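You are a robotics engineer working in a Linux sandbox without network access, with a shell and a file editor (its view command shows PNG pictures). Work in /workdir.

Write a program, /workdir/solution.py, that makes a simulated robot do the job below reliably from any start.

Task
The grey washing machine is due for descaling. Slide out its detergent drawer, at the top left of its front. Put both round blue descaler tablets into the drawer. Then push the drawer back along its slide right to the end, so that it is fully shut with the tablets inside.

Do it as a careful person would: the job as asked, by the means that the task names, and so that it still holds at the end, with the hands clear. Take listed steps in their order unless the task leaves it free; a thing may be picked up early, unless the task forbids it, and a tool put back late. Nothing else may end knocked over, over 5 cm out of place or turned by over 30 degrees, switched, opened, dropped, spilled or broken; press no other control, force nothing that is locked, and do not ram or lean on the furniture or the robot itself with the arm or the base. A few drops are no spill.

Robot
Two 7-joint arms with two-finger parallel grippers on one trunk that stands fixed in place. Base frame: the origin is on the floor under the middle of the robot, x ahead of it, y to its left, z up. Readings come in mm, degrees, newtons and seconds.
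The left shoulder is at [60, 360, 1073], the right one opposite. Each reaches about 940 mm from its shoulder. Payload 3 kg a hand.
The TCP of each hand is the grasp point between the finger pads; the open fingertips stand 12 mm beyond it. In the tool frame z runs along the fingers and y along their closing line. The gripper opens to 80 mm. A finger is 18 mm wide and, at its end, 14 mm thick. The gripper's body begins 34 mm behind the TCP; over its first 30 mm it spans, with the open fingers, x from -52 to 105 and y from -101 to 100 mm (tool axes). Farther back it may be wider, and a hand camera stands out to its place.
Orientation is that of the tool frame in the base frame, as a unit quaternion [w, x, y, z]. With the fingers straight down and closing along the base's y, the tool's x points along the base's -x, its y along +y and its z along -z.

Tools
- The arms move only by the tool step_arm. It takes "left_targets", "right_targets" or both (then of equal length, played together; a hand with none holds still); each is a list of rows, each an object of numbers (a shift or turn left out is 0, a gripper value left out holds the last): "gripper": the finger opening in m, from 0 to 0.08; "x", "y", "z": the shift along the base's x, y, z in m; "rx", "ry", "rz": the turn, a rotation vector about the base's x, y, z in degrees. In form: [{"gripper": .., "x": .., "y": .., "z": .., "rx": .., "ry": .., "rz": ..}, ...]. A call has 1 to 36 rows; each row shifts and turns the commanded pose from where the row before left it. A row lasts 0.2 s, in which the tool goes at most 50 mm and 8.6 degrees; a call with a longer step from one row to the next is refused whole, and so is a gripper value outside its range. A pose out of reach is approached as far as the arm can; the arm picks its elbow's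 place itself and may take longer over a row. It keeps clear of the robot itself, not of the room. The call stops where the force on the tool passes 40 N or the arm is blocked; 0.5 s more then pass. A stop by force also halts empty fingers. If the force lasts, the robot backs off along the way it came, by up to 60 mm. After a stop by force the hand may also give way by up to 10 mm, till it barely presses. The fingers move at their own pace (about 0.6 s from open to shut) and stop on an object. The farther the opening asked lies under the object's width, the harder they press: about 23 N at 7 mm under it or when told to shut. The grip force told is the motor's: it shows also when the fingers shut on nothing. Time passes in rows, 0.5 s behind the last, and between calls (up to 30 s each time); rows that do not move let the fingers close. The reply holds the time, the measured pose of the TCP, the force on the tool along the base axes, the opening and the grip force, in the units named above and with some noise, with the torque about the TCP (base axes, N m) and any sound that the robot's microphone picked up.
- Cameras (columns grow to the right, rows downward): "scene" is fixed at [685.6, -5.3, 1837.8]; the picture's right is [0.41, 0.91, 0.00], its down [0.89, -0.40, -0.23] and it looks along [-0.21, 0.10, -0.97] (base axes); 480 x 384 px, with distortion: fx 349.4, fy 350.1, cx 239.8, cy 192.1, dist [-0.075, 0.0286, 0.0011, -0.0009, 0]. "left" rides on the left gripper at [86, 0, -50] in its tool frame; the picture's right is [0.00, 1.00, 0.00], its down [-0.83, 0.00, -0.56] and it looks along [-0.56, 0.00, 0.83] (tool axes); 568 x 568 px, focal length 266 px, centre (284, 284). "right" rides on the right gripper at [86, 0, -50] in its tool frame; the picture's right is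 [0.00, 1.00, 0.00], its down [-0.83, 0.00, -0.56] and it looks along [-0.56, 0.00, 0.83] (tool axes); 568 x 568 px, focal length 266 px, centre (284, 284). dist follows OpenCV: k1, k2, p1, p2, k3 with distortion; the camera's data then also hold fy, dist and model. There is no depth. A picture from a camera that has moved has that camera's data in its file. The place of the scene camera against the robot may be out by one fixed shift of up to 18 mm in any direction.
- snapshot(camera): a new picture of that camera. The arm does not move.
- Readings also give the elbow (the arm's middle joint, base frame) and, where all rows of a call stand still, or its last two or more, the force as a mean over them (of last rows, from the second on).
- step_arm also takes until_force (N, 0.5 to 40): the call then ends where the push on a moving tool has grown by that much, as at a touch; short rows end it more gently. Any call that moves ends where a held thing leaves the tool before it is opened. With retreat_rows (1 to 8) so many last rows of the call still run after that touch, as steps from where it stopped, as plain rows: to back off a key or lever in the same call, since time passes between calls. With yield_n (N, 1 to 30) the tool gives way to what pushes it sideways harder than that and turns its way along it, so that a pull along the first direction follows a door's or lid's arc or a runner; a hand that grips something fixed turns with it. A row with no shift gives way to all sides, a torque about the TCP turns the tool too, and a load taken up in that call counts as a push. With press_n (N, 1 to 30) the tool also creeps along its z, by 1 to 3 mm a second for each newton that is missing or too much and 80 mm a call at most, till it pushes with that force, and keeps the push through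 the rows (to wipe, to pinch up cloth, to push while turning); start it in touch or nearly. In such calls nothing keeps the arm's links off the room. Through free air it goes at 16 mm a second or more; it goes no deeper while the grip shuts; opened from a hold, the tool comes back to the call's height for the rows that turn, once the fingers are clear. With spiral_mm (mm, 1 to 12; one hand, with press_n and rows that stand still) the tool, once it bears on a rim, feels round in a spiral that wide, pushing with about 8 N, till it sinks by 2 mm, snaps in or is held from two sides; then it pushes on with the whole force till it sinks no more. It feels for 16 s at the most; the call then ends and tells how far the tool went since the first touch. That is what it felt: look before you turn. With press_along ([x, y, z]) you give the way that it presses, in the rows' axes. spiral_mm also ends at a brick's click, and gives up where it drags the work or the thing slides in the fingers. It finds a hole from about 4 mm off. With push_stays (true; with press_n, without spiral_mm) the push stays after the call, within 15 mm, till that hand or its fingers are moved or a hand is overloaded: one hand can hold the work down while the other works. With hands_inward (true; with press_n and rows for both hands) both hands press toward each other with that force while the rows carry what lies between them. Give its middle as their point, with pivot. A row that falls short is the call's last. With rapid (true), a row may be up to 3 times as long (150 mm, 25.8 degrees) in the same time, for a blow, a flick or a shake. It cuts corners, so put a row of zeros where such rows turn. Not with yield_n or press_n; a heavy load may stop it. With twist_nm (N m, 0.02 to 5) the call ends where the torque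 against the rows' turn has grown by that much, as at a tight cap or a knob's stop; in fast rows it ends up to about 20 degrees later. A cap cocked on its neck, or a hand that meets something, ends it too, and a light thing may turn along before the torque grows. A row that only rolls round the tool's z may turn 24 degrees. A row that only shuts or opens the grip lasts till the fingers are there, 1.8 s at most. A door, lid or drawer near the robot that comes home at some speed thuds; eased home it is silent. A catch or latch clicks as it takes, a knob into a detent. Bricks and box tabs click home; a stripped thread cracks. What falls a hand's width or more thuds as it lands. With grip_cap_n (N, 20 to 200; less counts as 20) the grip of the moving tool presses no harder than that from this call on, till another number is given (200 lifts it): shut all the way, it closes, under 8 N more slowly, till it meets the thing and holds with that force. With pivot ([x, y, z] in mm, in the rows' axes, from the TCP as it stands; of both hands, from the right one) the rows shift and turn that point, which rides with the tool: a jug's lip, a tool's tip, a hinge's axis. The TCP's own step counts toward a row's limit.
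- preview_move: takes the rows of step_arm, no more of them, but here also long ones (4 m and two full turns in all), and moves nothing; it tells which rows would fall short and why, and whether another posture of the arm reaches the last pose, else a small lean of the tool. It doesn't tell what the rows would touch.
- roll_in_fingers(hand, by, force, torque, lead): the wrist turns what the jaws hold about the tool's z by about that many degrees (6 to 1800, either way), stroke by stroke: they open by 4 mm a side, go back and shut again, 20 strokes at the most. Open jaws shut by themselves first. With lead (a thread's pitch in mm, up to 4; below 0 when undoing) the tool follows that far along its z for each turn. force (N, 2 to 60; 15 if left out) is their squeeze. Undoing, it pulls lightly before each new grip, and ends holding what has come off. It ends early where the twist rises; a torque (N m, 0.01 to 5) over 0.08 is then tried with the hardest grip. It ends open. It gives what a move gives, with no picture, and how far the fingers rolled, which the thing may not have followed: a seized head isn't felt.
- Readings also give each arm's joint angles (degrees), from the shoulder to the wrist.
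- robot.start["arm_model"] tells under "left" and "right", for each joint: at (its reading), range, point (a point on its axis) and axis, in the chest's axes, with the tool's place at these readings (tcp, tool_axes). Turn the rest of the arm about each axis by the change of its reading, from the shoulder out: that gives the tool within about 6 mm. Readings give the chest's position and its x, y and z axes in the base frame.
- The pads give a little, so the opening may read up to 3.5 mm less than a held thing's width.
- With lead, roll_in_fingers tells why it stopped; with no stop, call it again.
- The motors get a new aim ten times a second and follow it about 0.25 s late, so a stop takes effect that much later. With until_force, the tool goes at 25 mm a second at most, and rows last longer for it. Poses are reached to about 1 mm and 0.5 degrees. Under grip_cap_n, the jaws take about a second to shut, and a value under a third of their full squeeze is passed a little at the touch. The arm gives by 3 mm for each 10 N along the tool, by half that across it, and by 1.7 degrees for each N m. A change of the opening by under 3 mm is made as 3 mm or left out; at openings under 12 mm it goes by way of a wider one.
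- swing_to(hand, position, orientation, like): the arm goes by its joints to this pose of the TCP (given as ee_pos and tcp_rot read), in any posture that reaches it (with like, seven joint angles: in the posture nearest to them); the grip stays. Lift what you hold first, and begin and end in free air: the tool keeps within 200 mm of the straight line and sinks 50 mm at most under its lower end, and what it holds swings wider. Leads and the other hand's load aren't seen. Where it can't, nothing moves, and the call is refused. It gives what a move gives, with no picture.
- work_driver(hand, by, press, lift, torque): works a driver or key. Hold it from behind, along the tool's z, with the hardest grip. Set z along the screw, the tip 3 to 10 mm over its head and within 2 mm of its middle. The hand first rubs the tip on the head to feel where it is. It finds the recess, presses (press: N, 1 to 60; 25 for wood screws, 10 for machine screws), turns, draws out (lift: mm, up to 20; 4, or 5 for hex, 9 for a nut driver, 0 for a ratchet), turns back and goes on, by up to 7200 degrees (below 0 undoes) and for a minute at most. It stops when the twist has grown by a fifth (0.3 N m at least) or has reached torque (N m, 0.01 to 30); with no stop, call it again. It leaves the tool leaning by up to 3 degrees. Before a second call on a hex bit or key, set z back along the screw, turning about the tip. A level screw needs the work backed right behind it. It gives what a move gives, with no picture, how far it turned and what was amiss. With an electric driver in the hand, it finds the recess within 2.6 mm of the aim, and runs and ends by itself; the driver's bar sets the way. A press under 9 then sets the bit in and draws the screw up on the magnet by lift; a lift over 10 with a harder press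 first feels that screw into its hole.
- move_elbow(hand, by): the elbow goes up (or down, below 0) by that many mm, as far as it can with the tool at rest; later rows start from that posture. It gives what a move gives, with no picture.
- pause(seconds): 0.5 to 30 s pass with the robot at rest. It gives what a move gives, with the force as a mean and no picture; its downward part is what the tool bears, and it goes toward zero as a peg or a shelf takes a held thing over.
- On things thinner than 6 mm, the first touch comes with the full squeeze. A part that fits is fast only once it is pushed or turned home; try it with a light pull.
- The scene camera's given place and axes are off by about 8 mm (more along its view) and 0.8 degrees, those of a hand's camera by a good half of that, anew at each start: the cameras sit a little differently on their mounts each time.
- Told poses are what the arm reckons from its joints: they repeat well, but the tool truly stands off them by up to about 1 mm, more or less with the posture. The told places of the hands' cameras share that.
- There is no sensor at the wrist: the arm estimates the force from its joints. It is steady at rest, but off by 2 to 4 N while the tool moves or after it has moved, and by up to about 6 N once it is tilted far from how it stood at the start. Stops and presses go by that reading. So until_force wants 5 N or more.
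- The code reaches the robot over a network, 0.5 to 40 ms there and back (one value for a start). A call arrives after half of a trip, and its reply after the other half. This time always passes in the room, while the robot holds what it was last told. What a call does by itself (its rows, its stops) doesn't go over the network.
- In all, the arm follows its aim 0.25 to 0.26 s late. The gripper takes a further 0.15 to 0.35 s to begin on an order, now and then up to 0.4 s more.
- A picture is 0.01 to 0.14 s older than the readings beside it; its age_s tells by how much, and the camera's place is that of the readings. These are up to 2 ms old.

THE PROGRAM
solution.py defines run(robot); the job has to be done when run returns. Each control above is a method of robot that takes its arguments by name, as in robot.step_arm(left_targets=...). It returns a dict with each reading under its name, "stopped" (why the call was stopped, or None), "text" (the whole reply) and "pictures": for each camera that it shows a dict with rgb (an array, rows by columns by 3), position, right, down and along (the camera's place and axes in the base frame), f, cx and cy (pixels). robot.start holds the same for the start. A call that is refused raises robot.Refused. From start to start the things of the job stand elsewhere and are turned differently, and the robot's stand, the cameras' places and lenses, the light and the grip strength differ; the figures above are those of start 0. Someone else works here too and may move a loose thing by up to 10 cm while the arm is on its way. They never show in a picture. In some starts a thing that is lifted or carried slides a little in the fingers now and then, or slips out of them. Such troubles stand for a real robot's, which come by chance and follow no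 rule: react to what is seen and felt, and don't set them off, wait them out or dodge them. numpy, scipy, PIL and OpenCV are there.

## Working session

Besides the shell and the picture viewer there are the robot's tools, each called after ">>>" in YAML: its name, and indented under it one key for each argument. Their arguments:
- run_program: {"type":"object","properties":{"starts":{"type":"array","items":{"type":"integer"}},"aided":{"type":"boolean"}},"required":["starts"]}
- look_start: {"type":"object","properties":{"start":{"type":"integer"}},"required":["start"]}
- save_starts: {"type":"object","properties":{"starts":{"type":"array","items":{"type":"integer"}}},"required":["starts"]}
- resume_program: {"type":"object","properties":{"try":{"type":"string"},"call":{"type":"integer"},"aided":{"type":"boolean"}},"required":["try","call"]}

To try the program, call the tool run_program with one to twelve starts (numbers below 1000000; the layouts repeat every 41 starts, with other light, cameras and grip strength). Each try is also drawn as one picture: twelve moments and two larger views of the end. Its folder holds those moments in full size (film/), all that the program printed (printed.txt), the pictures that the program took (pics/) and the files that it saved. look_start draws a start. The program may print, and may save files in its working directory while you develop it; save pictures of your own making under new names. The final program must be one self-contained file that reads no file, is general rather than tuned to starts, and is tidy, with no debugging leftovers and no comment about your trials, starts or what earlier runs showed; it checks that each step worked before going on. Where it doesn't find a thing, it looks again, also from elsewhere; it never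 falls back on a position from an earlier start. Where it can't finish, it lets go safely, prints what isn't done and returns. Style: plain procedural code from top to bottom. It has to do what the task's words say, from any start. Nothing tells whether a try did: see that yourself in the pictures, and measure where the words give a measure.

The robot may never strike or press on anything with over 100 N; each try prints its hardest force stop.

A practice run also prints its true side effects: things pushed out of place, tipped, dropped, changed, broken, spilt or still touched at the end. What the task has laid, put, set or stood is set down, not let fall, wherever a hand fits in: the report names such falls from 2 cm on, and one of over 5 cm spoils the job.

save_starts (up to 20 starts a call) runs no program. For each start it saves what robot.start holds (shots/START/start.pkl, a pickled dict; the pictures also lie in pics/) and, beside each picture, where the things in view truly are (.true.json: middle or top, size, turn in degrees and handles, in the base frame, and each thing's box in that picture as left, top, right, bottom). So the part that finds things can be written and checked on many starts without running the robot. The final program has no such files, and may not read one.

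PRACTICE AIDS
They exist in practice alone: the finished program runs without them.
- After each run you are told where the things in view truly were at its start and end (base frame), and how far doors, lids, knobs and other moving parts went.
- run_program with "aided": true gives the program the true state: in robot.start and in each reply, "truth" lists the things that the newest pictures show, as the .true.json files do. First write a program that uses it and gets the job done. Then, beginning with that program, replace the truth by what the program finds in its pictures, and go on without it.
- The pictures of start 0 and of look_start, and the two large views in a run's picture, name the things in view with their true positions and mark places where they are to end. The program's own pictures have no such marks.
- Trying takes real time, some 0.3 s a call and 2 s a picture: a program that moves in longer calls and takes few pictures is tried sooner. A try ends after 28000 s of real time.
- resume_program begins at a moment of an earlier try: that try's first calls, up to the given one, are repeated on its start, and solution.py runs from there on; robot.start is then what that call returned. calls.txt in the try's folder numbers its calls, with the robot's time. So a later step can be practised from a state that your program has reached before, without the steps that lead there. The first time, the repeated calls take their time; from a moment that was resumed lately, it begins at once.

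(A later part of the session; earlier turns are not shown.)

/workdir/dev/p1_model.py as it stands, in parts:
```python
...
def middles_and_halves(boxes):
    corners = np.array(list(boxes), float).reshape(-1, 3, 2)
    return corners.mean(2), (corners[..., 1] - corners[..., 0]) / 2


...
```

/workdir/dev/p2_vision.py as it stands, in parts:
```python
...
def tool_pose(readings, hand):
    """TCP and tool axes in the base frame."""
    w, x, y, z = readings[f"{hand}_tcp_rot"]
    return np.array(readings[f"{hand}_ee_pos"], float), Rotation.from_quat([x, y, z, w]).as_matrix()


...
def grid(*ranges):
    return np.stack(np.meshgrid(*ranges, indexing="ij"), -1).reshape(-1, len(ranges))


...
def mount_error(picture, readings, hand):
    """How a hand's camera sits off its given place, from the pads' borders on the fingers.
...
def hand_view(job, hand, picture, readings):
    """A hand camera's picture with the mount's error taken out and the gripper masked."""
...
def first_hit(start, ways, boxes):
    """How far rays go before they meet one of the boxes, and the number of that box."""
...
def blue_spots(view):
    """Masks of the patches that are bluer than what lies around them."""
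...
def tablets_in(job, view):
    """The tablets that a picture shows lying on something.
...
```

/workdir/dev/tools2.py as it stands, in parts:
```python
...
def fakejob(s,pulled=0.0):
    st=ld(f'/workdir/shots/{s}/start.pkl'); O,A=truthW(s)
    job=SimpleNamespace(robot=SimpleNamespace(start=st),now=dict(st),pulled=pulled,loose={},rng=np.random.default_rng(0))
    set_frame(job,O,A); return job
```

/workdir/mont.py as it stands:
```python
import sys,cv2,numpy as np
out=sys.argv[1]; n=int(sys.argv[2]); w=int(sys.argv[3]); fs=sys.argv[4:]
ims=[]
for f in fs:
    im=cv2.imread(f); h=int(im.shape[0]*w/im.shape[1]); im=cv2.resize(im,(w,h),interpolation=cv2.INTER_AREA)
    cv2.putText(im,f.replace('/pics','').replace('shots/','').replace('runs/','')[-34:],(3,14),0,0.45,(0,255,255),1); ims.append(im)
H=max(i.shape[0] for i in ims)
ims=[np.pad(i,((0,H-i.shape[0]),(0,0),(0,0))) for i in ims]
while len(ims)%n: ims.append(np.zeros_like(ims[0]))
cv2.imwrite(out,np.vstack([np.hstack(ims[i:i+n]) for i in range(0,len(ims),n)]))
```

```bash
cd /workdir; cat dev/p2_vision.py; echo ------; cat dev/tools.py; echo -----; cat dev/tools2.py; echo ----; cat dev/t8.py; echo ----; cat dev/base.py
```

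```text
# ---------------------------------------------------------------- seeing

PAD_CORNER = np.array([9.0, 9.5, -4.0])


def tool_pose(readings, hand):
    """TCP and tool axes in the base frame."""
    w, x, y, z = readings[f"{hand}_tcp_rot"]
    return np.array(readings[f"{hand}_ee_pos"], float), Rotation.from_quat([x, y, z, w]).as_matrix()


def view_of(picture):
    """A picture with its camera in the base frame, freed of distortion."""
    lens = np.array([[picture["f"], 0, picture["cx"] - 0.5],
                     [0, picture.get("fy", picture["f"]), picture["cy"] - 0.5], [0, 0, 1]])
    rgb = np.ascontiguousarray(picture["rgb"], np.uint8)
    if "dist" in picture:
        rgb = cv2.undistort(rgb, lens, np.array(picture["dist"], float))
    axes = np.column_stack([picture[name] for name in ("right", "down", "along")])
    return SimpleNamespace(rgb=rgb, lens=lens, place=np.array(picture["position"], float),
                           axes=Rotation.from_matrix(axes).as_matrix(),
                           free=np.ones(rgb.shape[:2], np.uint8))


def brightness(view, blur):
    return cv2.GaussianBlur(np.log(view.rgb.astype(np.float32).mean(2) + 25), (0, 0), blur)


def project(view, points):
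    """Pixels of points in the base frame; those behind the camera land far outside."""
    local = (points - view.place) @ view.axes
    pixels = (local / np.maximum(local[..., 2:], 1e-3)) @ view.lens.T
    return np.where(local[..., 2:] > 10, np.clip(pixels[..., :2], -3000, 3000), -3000)


def sample(image, pixels):
    """The image's values at pixels, NaN outside it."""
    flat = pixels.reshape(-1, 2).astype(np.float32)
    rows = np.pad(flat, ((0, -len(flat) % 1024), (0, 0))).reshape(-1, 1024, 2)
    values = cv2.remap(image, rows, None, cv2.INTER_LINEAR, borderValue=np.nan)
    return values.ravel()[:len(flat)].reshape(pixels.shape[:-1])


def grid(*ranges):
    return np.stack(np.meshgrid(*ranges, indexing="ij"), -1).reshape(-1, len(ranges))


def polish(score, start, step):
    """The nearest maximum of score."""
    simplex = np.vstack([start, start + np.diag(step)])
    return minimize(lambda x: -score(x), start, method="Nelder-Mead",
                    options={"initial_simplex": simplex, "xatol": 0.02, "fatol": 1e-4}).x


def mount_error(picture, readings, hand):
    """How a hand's camera sits off its given place, from the pads' borders on the fingers.

    Returns its shift in its own axes, its roll, and the contrast found at these borders.
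    """
    view = view_of(picture)
    tcp, tool = tool_pose(readings, hand)
    x, y, z = PAD_CORNER + V * readings[f"{hand}_finger_gap"] / 2
    pairs = [((x, y + 0.8, z + s), (x, y - 0.8, z + s)) for s in np.linspace(2, 14, 8)]
    pairs += [((x - s, y + 0.4, z - 0.8), (x - s, y - 0.4, z + 0.8)) for s in np.linspace(2, 15, 8)]
    pairs = np.concatenate([pairs, np.array(pairs) * [1, -1, 1]])
    local = (pairs @ tool.T + tcp - view.place) @ view.axes

    def contrast(image, shifts, roll):
        points = (local - np.reshape(shifts, (-1, 1, 1, 3))) @ turn(UP, roll)
        values = sample(image, ((points / points[..., 2:]) @ view.lens.T)[..., :2])
        return np.tanh(np.nan_to_num(values[..., 0] - values[..., 1]) * 2).mean(1)

    shifts = grid(np.arange(-15.0, 16), np.arange(-15.0, 16), np.arange(-26.0, 27, 1.5))
    best = shifts[contrast(brightness(view, 1.5), shifts, 0).argmax()]
    image = brightness(view, 2.0)
    best = polish(lambda e: contrast(image, e[:3], e[3])[0], np.append(best, 0), [0.5] * 3 + [0.2])
    return best[:3], best[3], contrast(image, best[:3], best[3])[0]


def hand_view(job, hand, picture, readings):
    """A hand camera's picture with the mount's error taken out and the gripper masked."""
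    view = view_of(picture)
    shift, roll = job.mounts[hand]
    view.place = view.place + view.axes @ shift
    view.axes = view.axes @ turn(UP, roll)
    tcp, tool = tool_pose(readings, hand)
    inner = readings[f"{hand}_finger_gap"] / 2
    parts = [grid((-11, 11), side * (inner + np.array([-1, thick])), reach)
             for side in (-1, 1) for thick, reach in ((16, (-6, 13)), (28, (-45, -6)))]
    for corners in parts + [grid((-20, 25), (-110, 110), (-80, -32))]:
        outline = cv2.convexHull(project(view, corners @ tool.T + tcp).astype(np.int32))
        cv2.fillConvexPoly(view.free, outline, 0)
    return view


def first_hit(start, ways, boxes):
    """How far rays go before they meet one of the boxes, and the number of that box."""
    centres, halves = middles_and_halves(boxes)
    with np.errstate(divide="ignore", invalid="ignore"):
        ends = np.array([(centres + side * halves - start) / ways[:, None] for side in (-1, 1)])
    near, far = ends.min(0).max(2), ends.max(0).min(2)
    near = np.where((near <= far) & (near > 0), near, np.inf)
    return near.min(1), near.argmin(1)


def blue_spots(view):
    """Masks of the patches that are bluer than what lies around them."""
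    rgb = cv2.GaussianBlur(view.rgb.astype(np.float32), (0, 0), 1) + 20
    blue = np.log(rgb[..., 2] / rgb[..., 0])
    blue -= np.median(blue[(view.free > 0) & (rgb.mean(2) > 90)])
    strong = cv2.morphologyEx(((blue > 0.09) & (rgb.mean(2) > 60)).astype(np.uint8) * view.free,
                              cv2.MORPH_OPEN, np.ones((3, 3), np.uint8))
    count, labels, stats, _ = cv2.connectedComponentsWithStats(strong)
    for label in range(1, count):
        if not 30 < stats[label, cv2.CC_STAT_AREA] < 12000:
            continue
        core = (labels == label).astype(np.uint8)
        near = cv2.dilate(core, np.ones((5, 5), np.uint8)) > 0
        around = (cv2.dilate(core, np.ones((13, 13), np.uint8)) > 0) & ~near
        inside, outside = np.median(blue[core > 0]), np.median(blue[around])
        if inside - outside > 0.08:
            yield near & (blue > (inside + outside) / 2)


def tablets_in(job, view):
    """The tablets that a picture shows lying on something.

    Each has its middle, the name of its support, and fit: the share of overlap between
    the blue patch and the outline of a tablet that lies flat there.
    """
    supports = {name: obstacles(job)[name] for name in ("shelf", "machine", "counter", "tray")}
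    eye = job.axes.T @ (view.place - job.origin)
    angles = np.linspace(0, 2 * np.pi, 24, endpoint=False)
    rim = np.array([(TABLET_RADIUS * np.cos(a), TABLET_RADIUS * np.sin(a), side * TABLET_HEIGHT / 2)
                    for a in angles for side in (-1, 1)])
    found = []
    for spot in blue_spots(view):
        rows, columns = np.nonzero(spot)
        pixel = [columns.mean(), rows.mean(), 1]
        way = job.axes.T @ view.axes @ np.linalg.solve(view.lens, pixel)
        for name, box in supports.items():
            reach = (box[5] + TABLET_HEIGHT / 2 - eye[2]) / min(way[2], -1e-6)
            middle = eye + reach * way
            if reach < 0 or not (box[0] - 8 < middle[0] < box[1] and box[2] - 8 < middle[1] < box[3] + 8):
                continue
            outline = project(view, (middle + rim) @ job.axes.T + job.origin)
            shape = cv2.fillConvexPoly(np.zeros(spot.shape, np.uint8),
                                       cv2.convexHull((outline * 16).astype(np.int32)), 1, shift=4) > 0
            found.append(SimpleNamespace(middle=middle, support=name, area=spot.sum() / shape.sum(),
                                         fit=(shape & spot).sum() / (shape | spot).sum()))
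            break
    return found


------
exec(open('/workdir/dev/base.py').read()); exec(open('/workdir/dev/kin.py').read())
import json,time,glob,os
def truthT(s):
    th=[]
    for c in ['left','right','scene']:
        for t in json.load(open(f'/workdir/shots/{s%41}/pics/000_{c}.true.json'))['things']:
            if t.get('centre') not in [a.get('centre') for a in th]: th.append(t)
    return th
def truthW(s):
    dr=[t for t in truthT(s) if t['name']=='detergent drawer'][0]
    u=-unit(dr['axis']); return np.array(dr['handles'][0])*[1,1,0],np.column_stack([u,np.cross(UP,u),UP])
def ld(f): return pickle.load(open(f,'rb'))
def ldpic(f):
    p=json.load(open(f[:-4]+'.json')); p={k:(np.array(v) if isinstance(v,list) else v) for k,v in p.items()}; p['rgb']=cv2.imread(f)[...,::-1].copy(); return p
def toW(p,O,A):
    p=dict(p); p['position']=A.T@(p['position']-O)
    for k in('right','down','along'): p[k]=A.T@p[k]
    return p
def proj(p,X):
    d=np.asarray(X,float)-p['position']; z=d@p['along']; x=d@p['right']/z; y=d@p['down']/z
    if 'dist' in p:
        k1,k2,p1,p2,k3=p['dist']; r=x*x+y*y; g=1+k1*r+k2*r*r
        x,y=x*g+2*p1*x*y+p2*(r+2*x*x),y*g+p1*(r+2*y*y)+2*p2*x*y
    return np.stack([p['cx']+p['f']*x,p['cy']+p.get('fy',p['f'])*y],-1),z
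def ray(p,px): return unit(p['along']+p['right']*(px[0]-p['cx'])/p['f']+p['down']*(px[1]-p['cy'])/p['f'])
def onplane(p,px,ax,val):
    d=ray(p,px); return p['position']+d*(val-p['position'][ax])/d[ax]
def tri(obs):
    M=np.zeros((3,3)); b=np.zeros(3)
    for p,px in obs:
        d=ray(p,px); N=np.eye(3)-np.outer(d,d); M+=N; b+=N@p['position']
    X=np.linalg.solve(M,b); return X,[np.linalg.norm(proj(p,X)[0]-px).round(1) for p,px in obs]
def boxedges(b):
    u,v,z=b[0:2],b[2:4],b[4:6]; E=[]
    for j in v:
        for k in z: E.append(((u[0],j,k),(u[1],j,k)))
    for i in u:
        for k in z: E.append(((i,v[0],k),(i,v[1],k)))
        for j in v: E.append(((i,j,z[0]),(i,j,z[1])))
    return E
def draw(p,edges,s=2,col=(0,255,0),im=None):
    if im is None: im=cv2.resize(p['rgb'][...,::-1],None,fx=s,fy=s,interpolation=cv2.INTER_CUBIC)
    for a,b in edges:
        px,z=proj(p,np.linspace(a,b,60)); px=(px+0.0)*s
        for i in range(59):
            if z[i]>15 and z[i+1]>15 and np.abs(px[i]).max()<5000 and i%3<2: cv2.line(im,tuple((px[i]*16).astype(int)),tuple((px[i+1]*16).astype(int)),col,1,cv2.LINE_AA,4)
    return im
def ortho(p,ax,val,r1,r2,s=2,grid=20):
    o=[i for i in range(3) if i!=ax]
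    a=np.arange(r1[0],r1[1],1/s); b=np.arange(r2[0],r2[1],1/s)
    X=np.zeros((len(b),len(a),3)); X[...,ax]=val; X[...,o[0]]=a[None]; X[...,o[1]]=b[:,None]
    px,z=proj(p,X); px=(px-0.5).astype(np.float32); px[z<1]=-10
    return cv2.remap(p['rgb'][...,::-1],px[...,0],px[...,1],cv2.INTER_LINEAR)
def gridon(im,r1,r2,s=2,g=20):
    im=im.copy()
    for a in range(int(np.ceil(r1[0]/g)*g),int(r1[1]),g):
        x=int((a-r1[0])*s); cv2.putText(im,str(a),(x+1,10),0,0.33,(0,255,255),1)
        for b in range(int(np.ceil(r2[0]/g)*g),int(r2[1]),g):
            cv2.drawMarker(im,(x,int((b-r2[0])*s)),(0,255,0),cv2.MARKER_CROSS,4)
    for b in range(int(np.ceil(r2[0]/g)*g),int(r2[1]),g): cv2.putText(im,str(b),(0,int((b-r2[0])*s)-2),0,0.33,(0,255,255),1)
    return im
-----
exec(open('/workdir/dev/tools.py').read())
_unit=unit
for f in sorted(glob.glob('/workdir/dev/p[0-9]_*.py')): exec(compile(open(f).read(),f,'exec'))
def fakejob(s,pulled=0.0):
    st=ld(f'/workdir/shots/{s}/start.pkl'); O,A=truthW(s)
    job=SimpleNamespace(robot=SimpleNamespace(start=st),now=dict(st),pulled=pulled,loose={},rng=np.random.default_rng(0))
    set_frame(job,O,A); return job
----
exec(open('dev/tools2.py').read())
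np.set_printoptions(precision=2)
M={};E0=[];E1=[]
for s in range(41):
    job=fakejob(s); st=job.now; job.mounts={}
    for h in OTHER:
        sh,ro,c=mount_error(st['pictures'][h],st,h); job.mounts[h]=(sh,ro); M[s,h]=np.r_[sh,ro,c]
    T=np.array([job.axes.T@(t['centre']-job.origin) for t in truthT(s) if t['name']=='descaler tablet'])
    line=f'{s}'
    for c in ('right','left','scene'):
        v=hand_view(job,c,st['pictures'][c],st) if c!='scene' else view_of(st['pictures'][c])
        for t in tablets_in(job,v):
            d=T-t.middle; d=d[np.linalg.norm(d,axis=1).argmin()][:2]
            if np.linalg.norm(d)<40:
                if c=='right':
                    line+=f' | {d.round(1)} {t.fit:.2f} {t.area:.2f}'; E1.append(job.axes[:2,:2]@d)
                elif t.fit<0.6: line+=f' | {c} lowfit {t.fit:.2f}'
            elif t.fit>0.3: line+=f' | FALSE {c} {t.support} {t.middle.round()} {t.fit:.2f}'
    print(line)
M=np.array(list(M.values())); print(M.mean(0),M.std(0),M.min(0),M.max(0),sep='\n'); print(np.mean(E1,0),np.std(E1,0),len(E1))
----
import numpy as np, cv2, pickle
from scipy.spatial.transform import Rotation as Rot
np.set_printoptions(suppress=True,precision=1,linewidth=160)
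UP=np.array([0,0,1.])
def unit(a): a=np.array(a,float); return a/np.linalg.norm(a)
def qmat(q): return Rot.from_quat([q[1],q[2],q[3],q[0]]).as_matrix()
def matq(R): q=Rot.from_matrix(R).as_quat(); return [float(q[3]),float(q[0]),float(q[1]),float(q[2])]
def frame(z,x):
    z=unit(z); x=np.array(x,float); x=unit(x-z*(x@z)); return np.column_stack([x,np.cross(z,x),z])
class Bot:
    def __init__(s,robot):
        s.r=robot; s.s=robot.start; s.n=0; s.log=[]
    def pose(s,h): return np.array(s.s[h+'_ee_pos'],float),qmat(s.s[h+'_tcp_rot'])
    def took(s,r,tag=''):
        s.s=r; s.log.append({k:v for k,v in r.items() if k not in('pictures',)}); return r
    def show(s,h,tag=''):
        r=s.s; print(tag,h,'t',r['time_s'],'p',r[h+'_ee_pos'],'F',r[h+'_contact_force'],'gap',r[h+'_finger_gap'],r[h+'_grip_force'],'q',r[h+'_joint angles'],'stop',r['stopped'])
    def rows(s,h,p,R,step=30,turn=7,grip=None):
        p0,R0=s.pose(h); d=np.array(p)-p0; w=Rot.from_matrix(R@R0.T).as_rotvec(degrees=True)
        n=max(1,int(np.ceil(max(np.linalg.norm(d)/step,np.linalg.norm(w)/turn))))
        row=dict(zip(['x','y','z','rx','ry','rz'],map(float,[*(d/n/1000),*(w/n)])))
        if grip is not None: row['gripper']=grip/1000
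        return [row]*n
    def move(s,h,p,R=None,step=30,turn=7,grip=None,**kw):
        if R is None: R=s.pose(h)[1]
        rows=s.rows(h,p,R,step,turn,grip)
        for i in range(0,len(rows),36):
            r=s.took(s.r.step_arm(**{h+'_targets':rows[i:i+36]},**kw))
            if r['stopped']: break
        s.show(h,'move'); return r
    def grip(s,h,g,**kw):
        r=s.took(s.r.step_arm(**{h+'_targets':[{'gripper':g/1000}]},**kw)); s.show(h,'grip'); return r
    def snap(s,c,name=None):
        r=s.r.snapshot(camera=c); p=r['pictures'][c]
        if name:
            p=dict(p); 
            for h in('left','right'): p[h+'_pose']=s.pose(h)
            pickle.dump(p,open(name+'.pkl','wb'))
        return p
def washer_truth(st):
    dr=[t for t in st['truth'] if t['name']=='detergent drawer'][0] if isinstance(st['truth'],list) else [t for t in st['truth']['things'] if t['name']=='detergent drawer'][0]
    u=-unit(dr['axis']); return np.array(dr['handles'][0])*[1,1,0],np.column_stack([u,np.cross(UP,u),UP])
```

```bash
cd /workdir; python - <<'E'
import re
s=open('dev/p2_vision.py').read()
s=s.replace("""             for side in (-1, 1) for thick, reach in ((16, (-6, 13)), (28, (-45, -6)))]
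    for corners in parts + [grid((-20, 25), (-110, 110), (-80, -32))]:""","""             for side in (-1, 1) for thick, reach in ((16, (-6, 13)), (28, (-36, -6)))]
    for corners in parts + [grid((-20, 21), (-110, 110), (-70, -32))]:""")
open('dev/p2_vision.py','w').write(s)
E
cat > dev/t10.py <<'E'
exec(open('dev/tools2.py').read())
fs=[]
for s in (0,5,26):
    job=fakejob(s); st=job.now; job.mounts={}
    for h in OTHER:
        sh,ro,c=mount_error(st['pictures'][h],st,h); job.mounts[h]=(sh,ro)
        v=hand_view(job,h,st['pictures'][h],st)
        im=v.rgb[...,::-1].copy(); im[v.free==0,1]=im[v.free==0,1]//2
        f=f'v/m_{s}_{h}.png'; cv2.imwrite(f,im); fs.append(f)
        tcp,tool=tool_pose(st,h)
        if s==0: print(((grid((-20, 21), (-110, 110), (-70, -32))@tool.T+tcp-v.place)@v.axes).round())
os.system('python mont.py v/a.png 3 500 '+' '.join(fs))
E
python dev/t10.py
```

```text
[[-107.   99.   39.]
 [-107.   77.   71.]
 [ 113.   97.   39.]
 [ 113.   75.   71.]
 [-107.   65.   16.]
 [-107.   44.   48.]
 [ 113.   63.   16.]
 [ 113.   41.   48.]]
[[-108.  100.   42.]
 [-108.   78.   74.]
 [ 112.   98.   42.]
 [ 112.   77.   73.]
 [-108.   66.   19.]
 [-108.   44.   51.]
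 [ 112.   65.   19.]
 [ 112.   43.   50.]]
```

View /workdir/v/a.png

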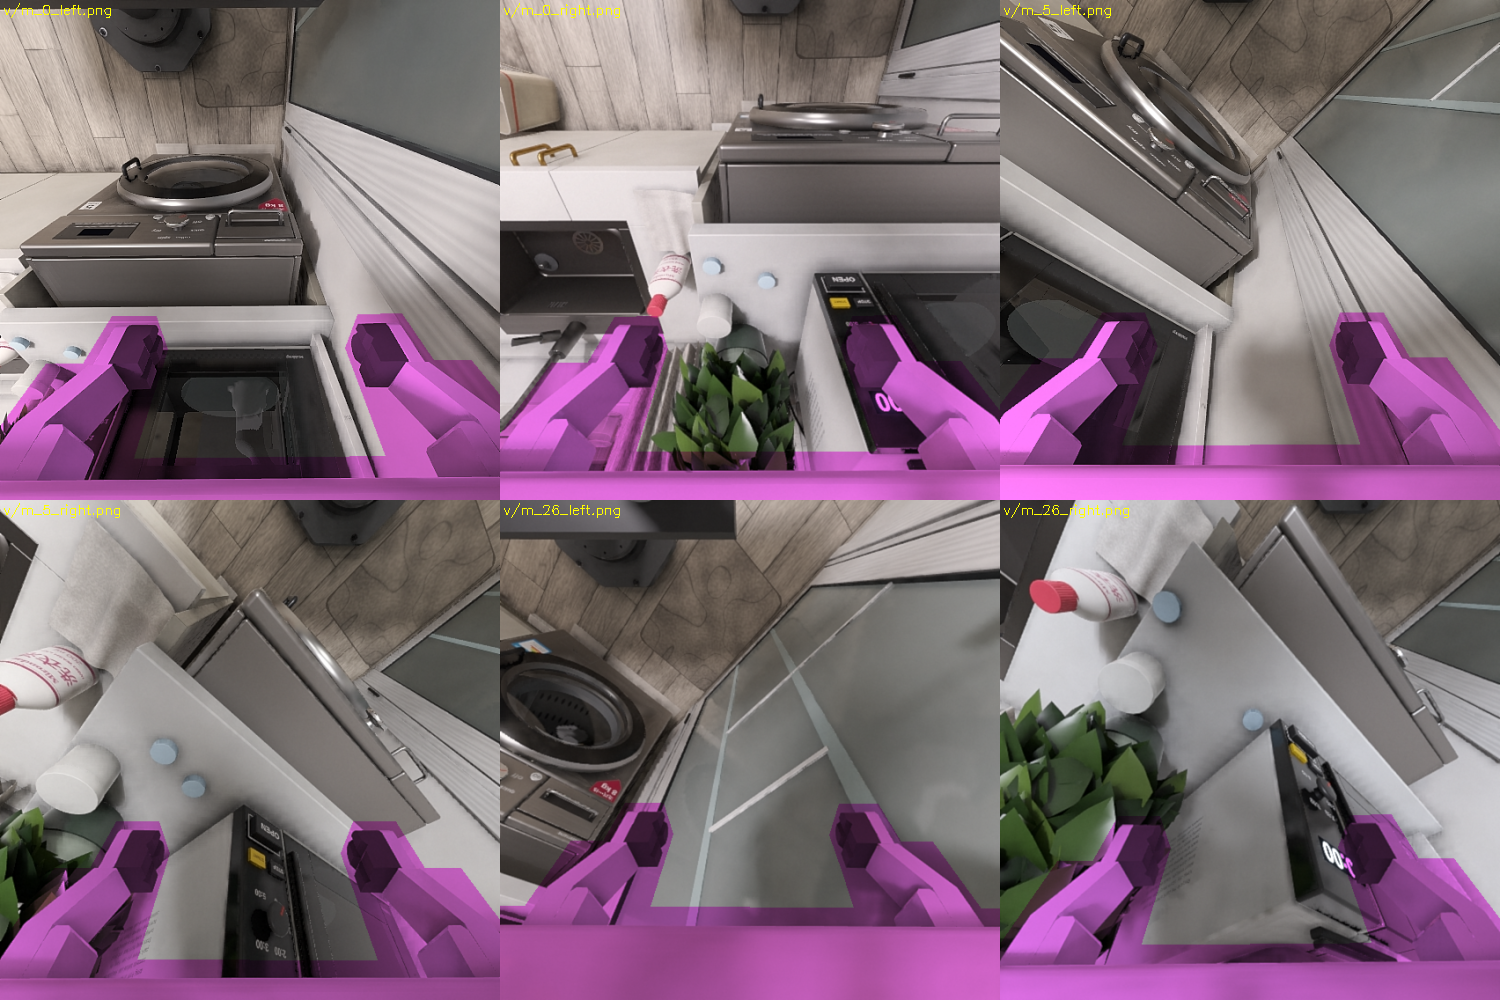

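```bash
cd /workdir; python - <<'E'
s=open('dev/p2_vision.py').read()
s=s.replace('''def first_hit(start, ways, boxes):
    """How far rays go before they meet one of the boxes, and the number of that box."""
    centres, halves = middles_and_halves(boxes)
    with np.errstate(divide="ignore", invalid="ignore"):
        ends = np.array([(centres + side * halves - start) / ways[:, None] for side in (-1, 1)])
    near, far = ends.min(0).max(2), ends.max(0).min(2)
    near = np.where((near <= far) & (near > 0), near, np.inf)
    return near.min(1), near.argmin(1)
''','''def hidden(eye, points, boxes):
    """Which points lie behind or in one of the boxes, these taken 3 mm smaller all round."""
    centres, halves = middles_and_halves(boxes)
    ways = (points - eye)[:, None] + 1e-9
    ends = np.array([(centres + side * (halves - 3) - eye) / ways for side in (-1, 1)])
    near, far = ends.min(0).max(2), ends.max(0).min(2)
    return ((near <= far) & (near > 0) & (near < 1)).any(1)
''')
s=s.replace('''            if reach < 0 or not (box[0] - 8 < middle[0] < box[1] and box[2] - 8 < middle[1] < box[3] + 8):
                continue
''','''            over = box[0] - 8 < middle[0] < box[1] and box[2] - 8 < middle[1] < box[3] + 8
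            if reach < 0 or not over or hidden(eye, middle[None], [FURNITURE[n] for n in SOLID])[0]:
                continue
''')
s=s.replace('''PAD_CORNER = np.array([9.0, 9.5, -4.0])
''','''PAD_CORNER = np.array([9.0, 9.5, -4.0])
SOLID = ("machine", "shelf", "counter", "microwave", "wall")
''')
open('dev/p2_vision.py','w').write(s)
E
time python dev/t8.py
```

```text
0 | [ 2.  -1.1] 0.93 0.93 | [ 1.8 -0.7] 0.92 0.93
1 | [0.2 0.5] 0.92 0.94 | [-0.3  0.3] 0.96 0.97
2 | [ 6.9 -2.5] 0.89 0.89 | [ 9.9 -2.5] 0.85 0.85 | left lowfit 0.49
3 | [-2. -1.] 0.93 0.95 | [-2.4 -1. ] 0.96 0.96
4 | [0.2 1.5] 0.92 0.93 | [-0.7  1. ] 0.94 0.94
5 | [-1.8  0.2] 0.93 0.93 | [-2.9 -0.2] 0.92 0.92
6 | [1.1 3.1] 0.92 0.93 | [0.7 2.5] 0.91 0.91
7 | [-0.1 -0.4] 0.90 0.92 | [0.  0.1] 0.94 0.94
8 | [0.2 1.4] 0.93 0.93 | [-0.8  0.8] 0.92 0.92
9 | [-0.5 -0.3] 0.93 0.93 | [ 0.2 -0.8] 0.93 0.93
10 | [-1.9  0.1] 0.93 0.93 | [-2.1  0.1] 0.93 0.93
11 | [ 2.9 -1.3] 0.88 0.88 | [ 2.1 -0.5] 0.92 0.92
12 | [1.3 1.3] 0.93 0.94 | [1.5 2.3] 0.93 0.93
13
14 | [ 0.4 -0.1] 0.90 0.90 | [ 0.  -0.2] 0.92 0.92
15 | [2.6 1.4] 0.93 0.93 | [3.3 2.5] 0.93 0.93 | left lowfit 0.38 | FALSE scene shelf [ 265. -365.  966.] 0.54
16 | [3.4 4.1] 0.94 0.97 | [2.3 4.7] 0.94 0.94
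17 | [-0.   1.6] 0.93 0.95 | [0.2 1.5] 0.95 0.96
18 | [1.3 0.6] 0.91 0.95 | [0.3 0.9] 0.95 0.96
19 | [0.3 1.3] 0.95 0.98 | [1.6 2.1] 0.95 0.97
20 | [1.8 1.4] 0.97 1.00
21 | [3.2 1.7] 0.86 0.86 | [2.9 2.2] 0.87 0.87
22 | [1.1 2.7] 0.93 0.94 | [1.2 2.3] 0.92 0.92
23 | [ 0.3 -0.5] 0.91 0.91 | [ 0.6 -0.6] 0.90 0.90
24 | [ 0.2 -0.4] 0.98 0.99 | [ 0.9 -0.6] 0.96 0.97 | scene lowfit 0.37
25 | [1.  0.1] 0.98 0.98 | [ 1.2 -0.2] 0.93 0.93
26 | [0.4 0.8] 0.94 0.95 | [1.3 1. ] 0.96 0.96
27
28 | [-0.9 -3.3] 0.92 0.92 | [-1.8 -3.4] 0.92 0.92
29 | [-1.8 -0. ] 0.95 0.95 | [-2.1  0.2] 0.92 0.93
30 | [-3.3 -4.9] 0.56 0.56 | [0.9 1.5] 0.96 0.97
31 | [ 0.5 -0.7] 0.93 0.93 | [ 0.3 -0.3] 0.94 0.94
32 | [ 0.3 -1.1] 0.93 0.93 | [ 0.1 -0.6] 0.92 0.92
33 | [0.2 1.1] 0.92 0.94 | [-0. -3.] 0.73 1.09
34 | [1.  2.2] 0.91 0.91 | [1.3 2.3] 0.90 0.90
35 | [-0.9 -3.9] 0.93 0.94 | [-1.7 -5.5] 0.92 0.92
36 | [0.1 1.6] 0.94 0.95 | [-0.3  1.9] 0.92 0.93
37 | [0.3 1.6] 0.95 0.97 | [0.2 1.3] 0.97 0.97
38 | [0.2 1.2] 0.92 0.94 | [0.2 1. ] 0.94 0.96
39 | [-0.5 -0.5] 0.96 0.97 | [ 0.2 -0.2] 0.92 0.92
40 | [0.5 0.4] 0.95 0.95 | [-0.3  0.5] 0.90 0.90 | left lowfit 0.49
[-0.13  0.23 -0.02  0.01  0.84]
[2.77 3.07 6.55 0.32 0.02]
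[ -8.37  -6.1  -15.26  -1.     0.75]
[ 5.74  6.53 20.58  0.57  0.89]
[0.73 0.  ] [2.36 1.13] 77
real	0m25.524s
user	0m20.971s
sys	0m2.787s
```

```bash
cd /workdir; python mont.py v/a.png 3 560 shots/13/pics/000_right.png shots/27/pics/000_right.png shots/20/pics/000_right.png shots/30/pics/000_right.png shots/33/pics/000_right.png shots/2/pics/000_right.png
```

```text
(no output)
```

View /workdir/v/a.png

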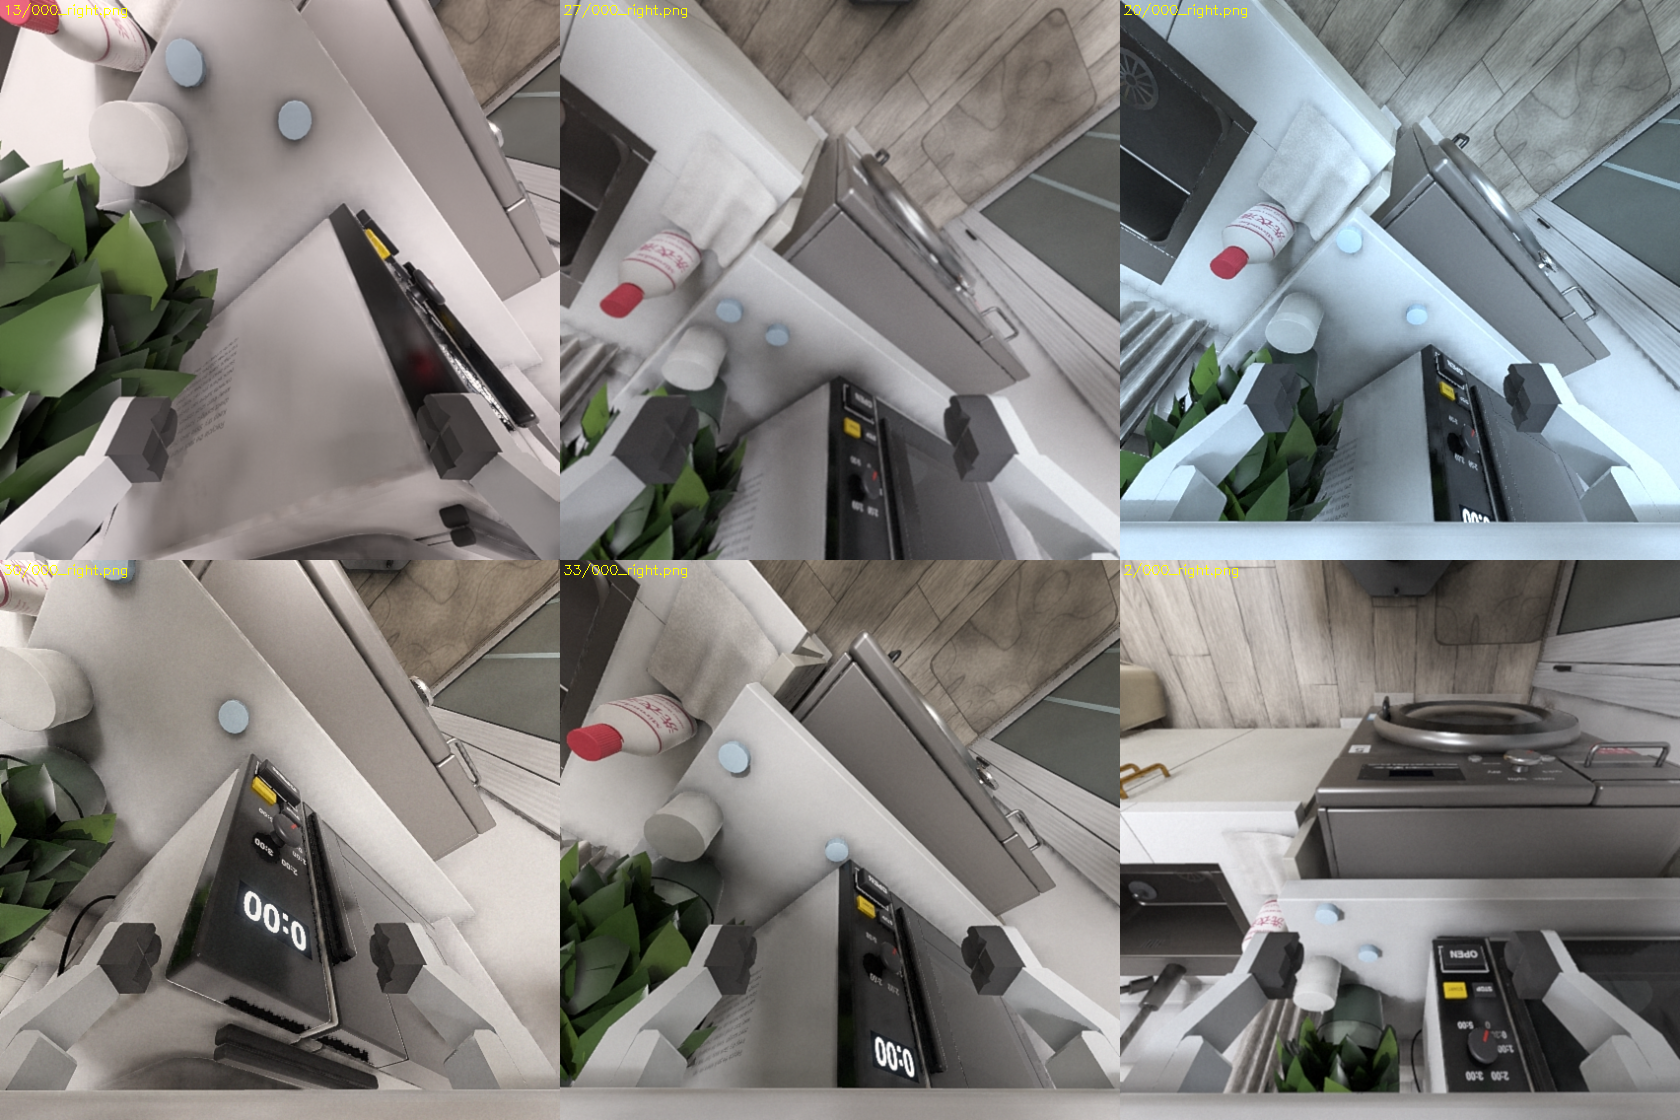

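```bash
cd /workdir; cat > dev/t9.py <<'E'
exec(open('dev/tools2.py').read())
import sys
fs=[]
for s in map(int,sys.argv[1:]):
    job=fakejob(s); st=job.now; job.mounts={}
    h='right'
    sh,ro,c=mount_error(st['pictures'][h],st,h); job.mounts[h]=(sh,ro)
    view=hand_view(job,h,st['pictures'][h],st)
    rgb = cv2.GaussianBlur(view.rgb.astype(np.float32), (0, 0), 1) + 20
    blue = np.log(rgb[..., 2] / rgb[..., 0])
    m=np.median(blue[(view.free > 0) & (rgb.mean(2) > 90)]); blue-=m
    print(s,sh,m,view.free.mean(),[(t.middle.round(),round(t.fit,2)) for t in tablets_in(job,view)],[sp.sum() for sp in blue_spots(view)])
    im=np.clip(128+blue*500,0,255).astype(np.uint8); im=cv2.cvtColor(im,cv2.COLOR_GRAY2BGR); im[view.free==0,1]=0
    f=f'v/b_{s}.png'; cv2.imwrite(f,im); fs.append(f)
os.system('python mont.py v/a.png 3 500 '+' '.join(fs))
E
python dev/t9.py 13 27 20
```

```text
13 [-4.8 -6.1 16.7] -0.19162926 0.030286029557627454 [] []
27 [ 5.7 -5.8 18.6] -0.12422007 0.05935082324935528 [] []
20 [-0.2 -1.2  0.2] 0.15231557 0.7821209829398929 [(array([ 205., -386.,  966.]), np.float64(0.97))] [np.int64(434)]
```

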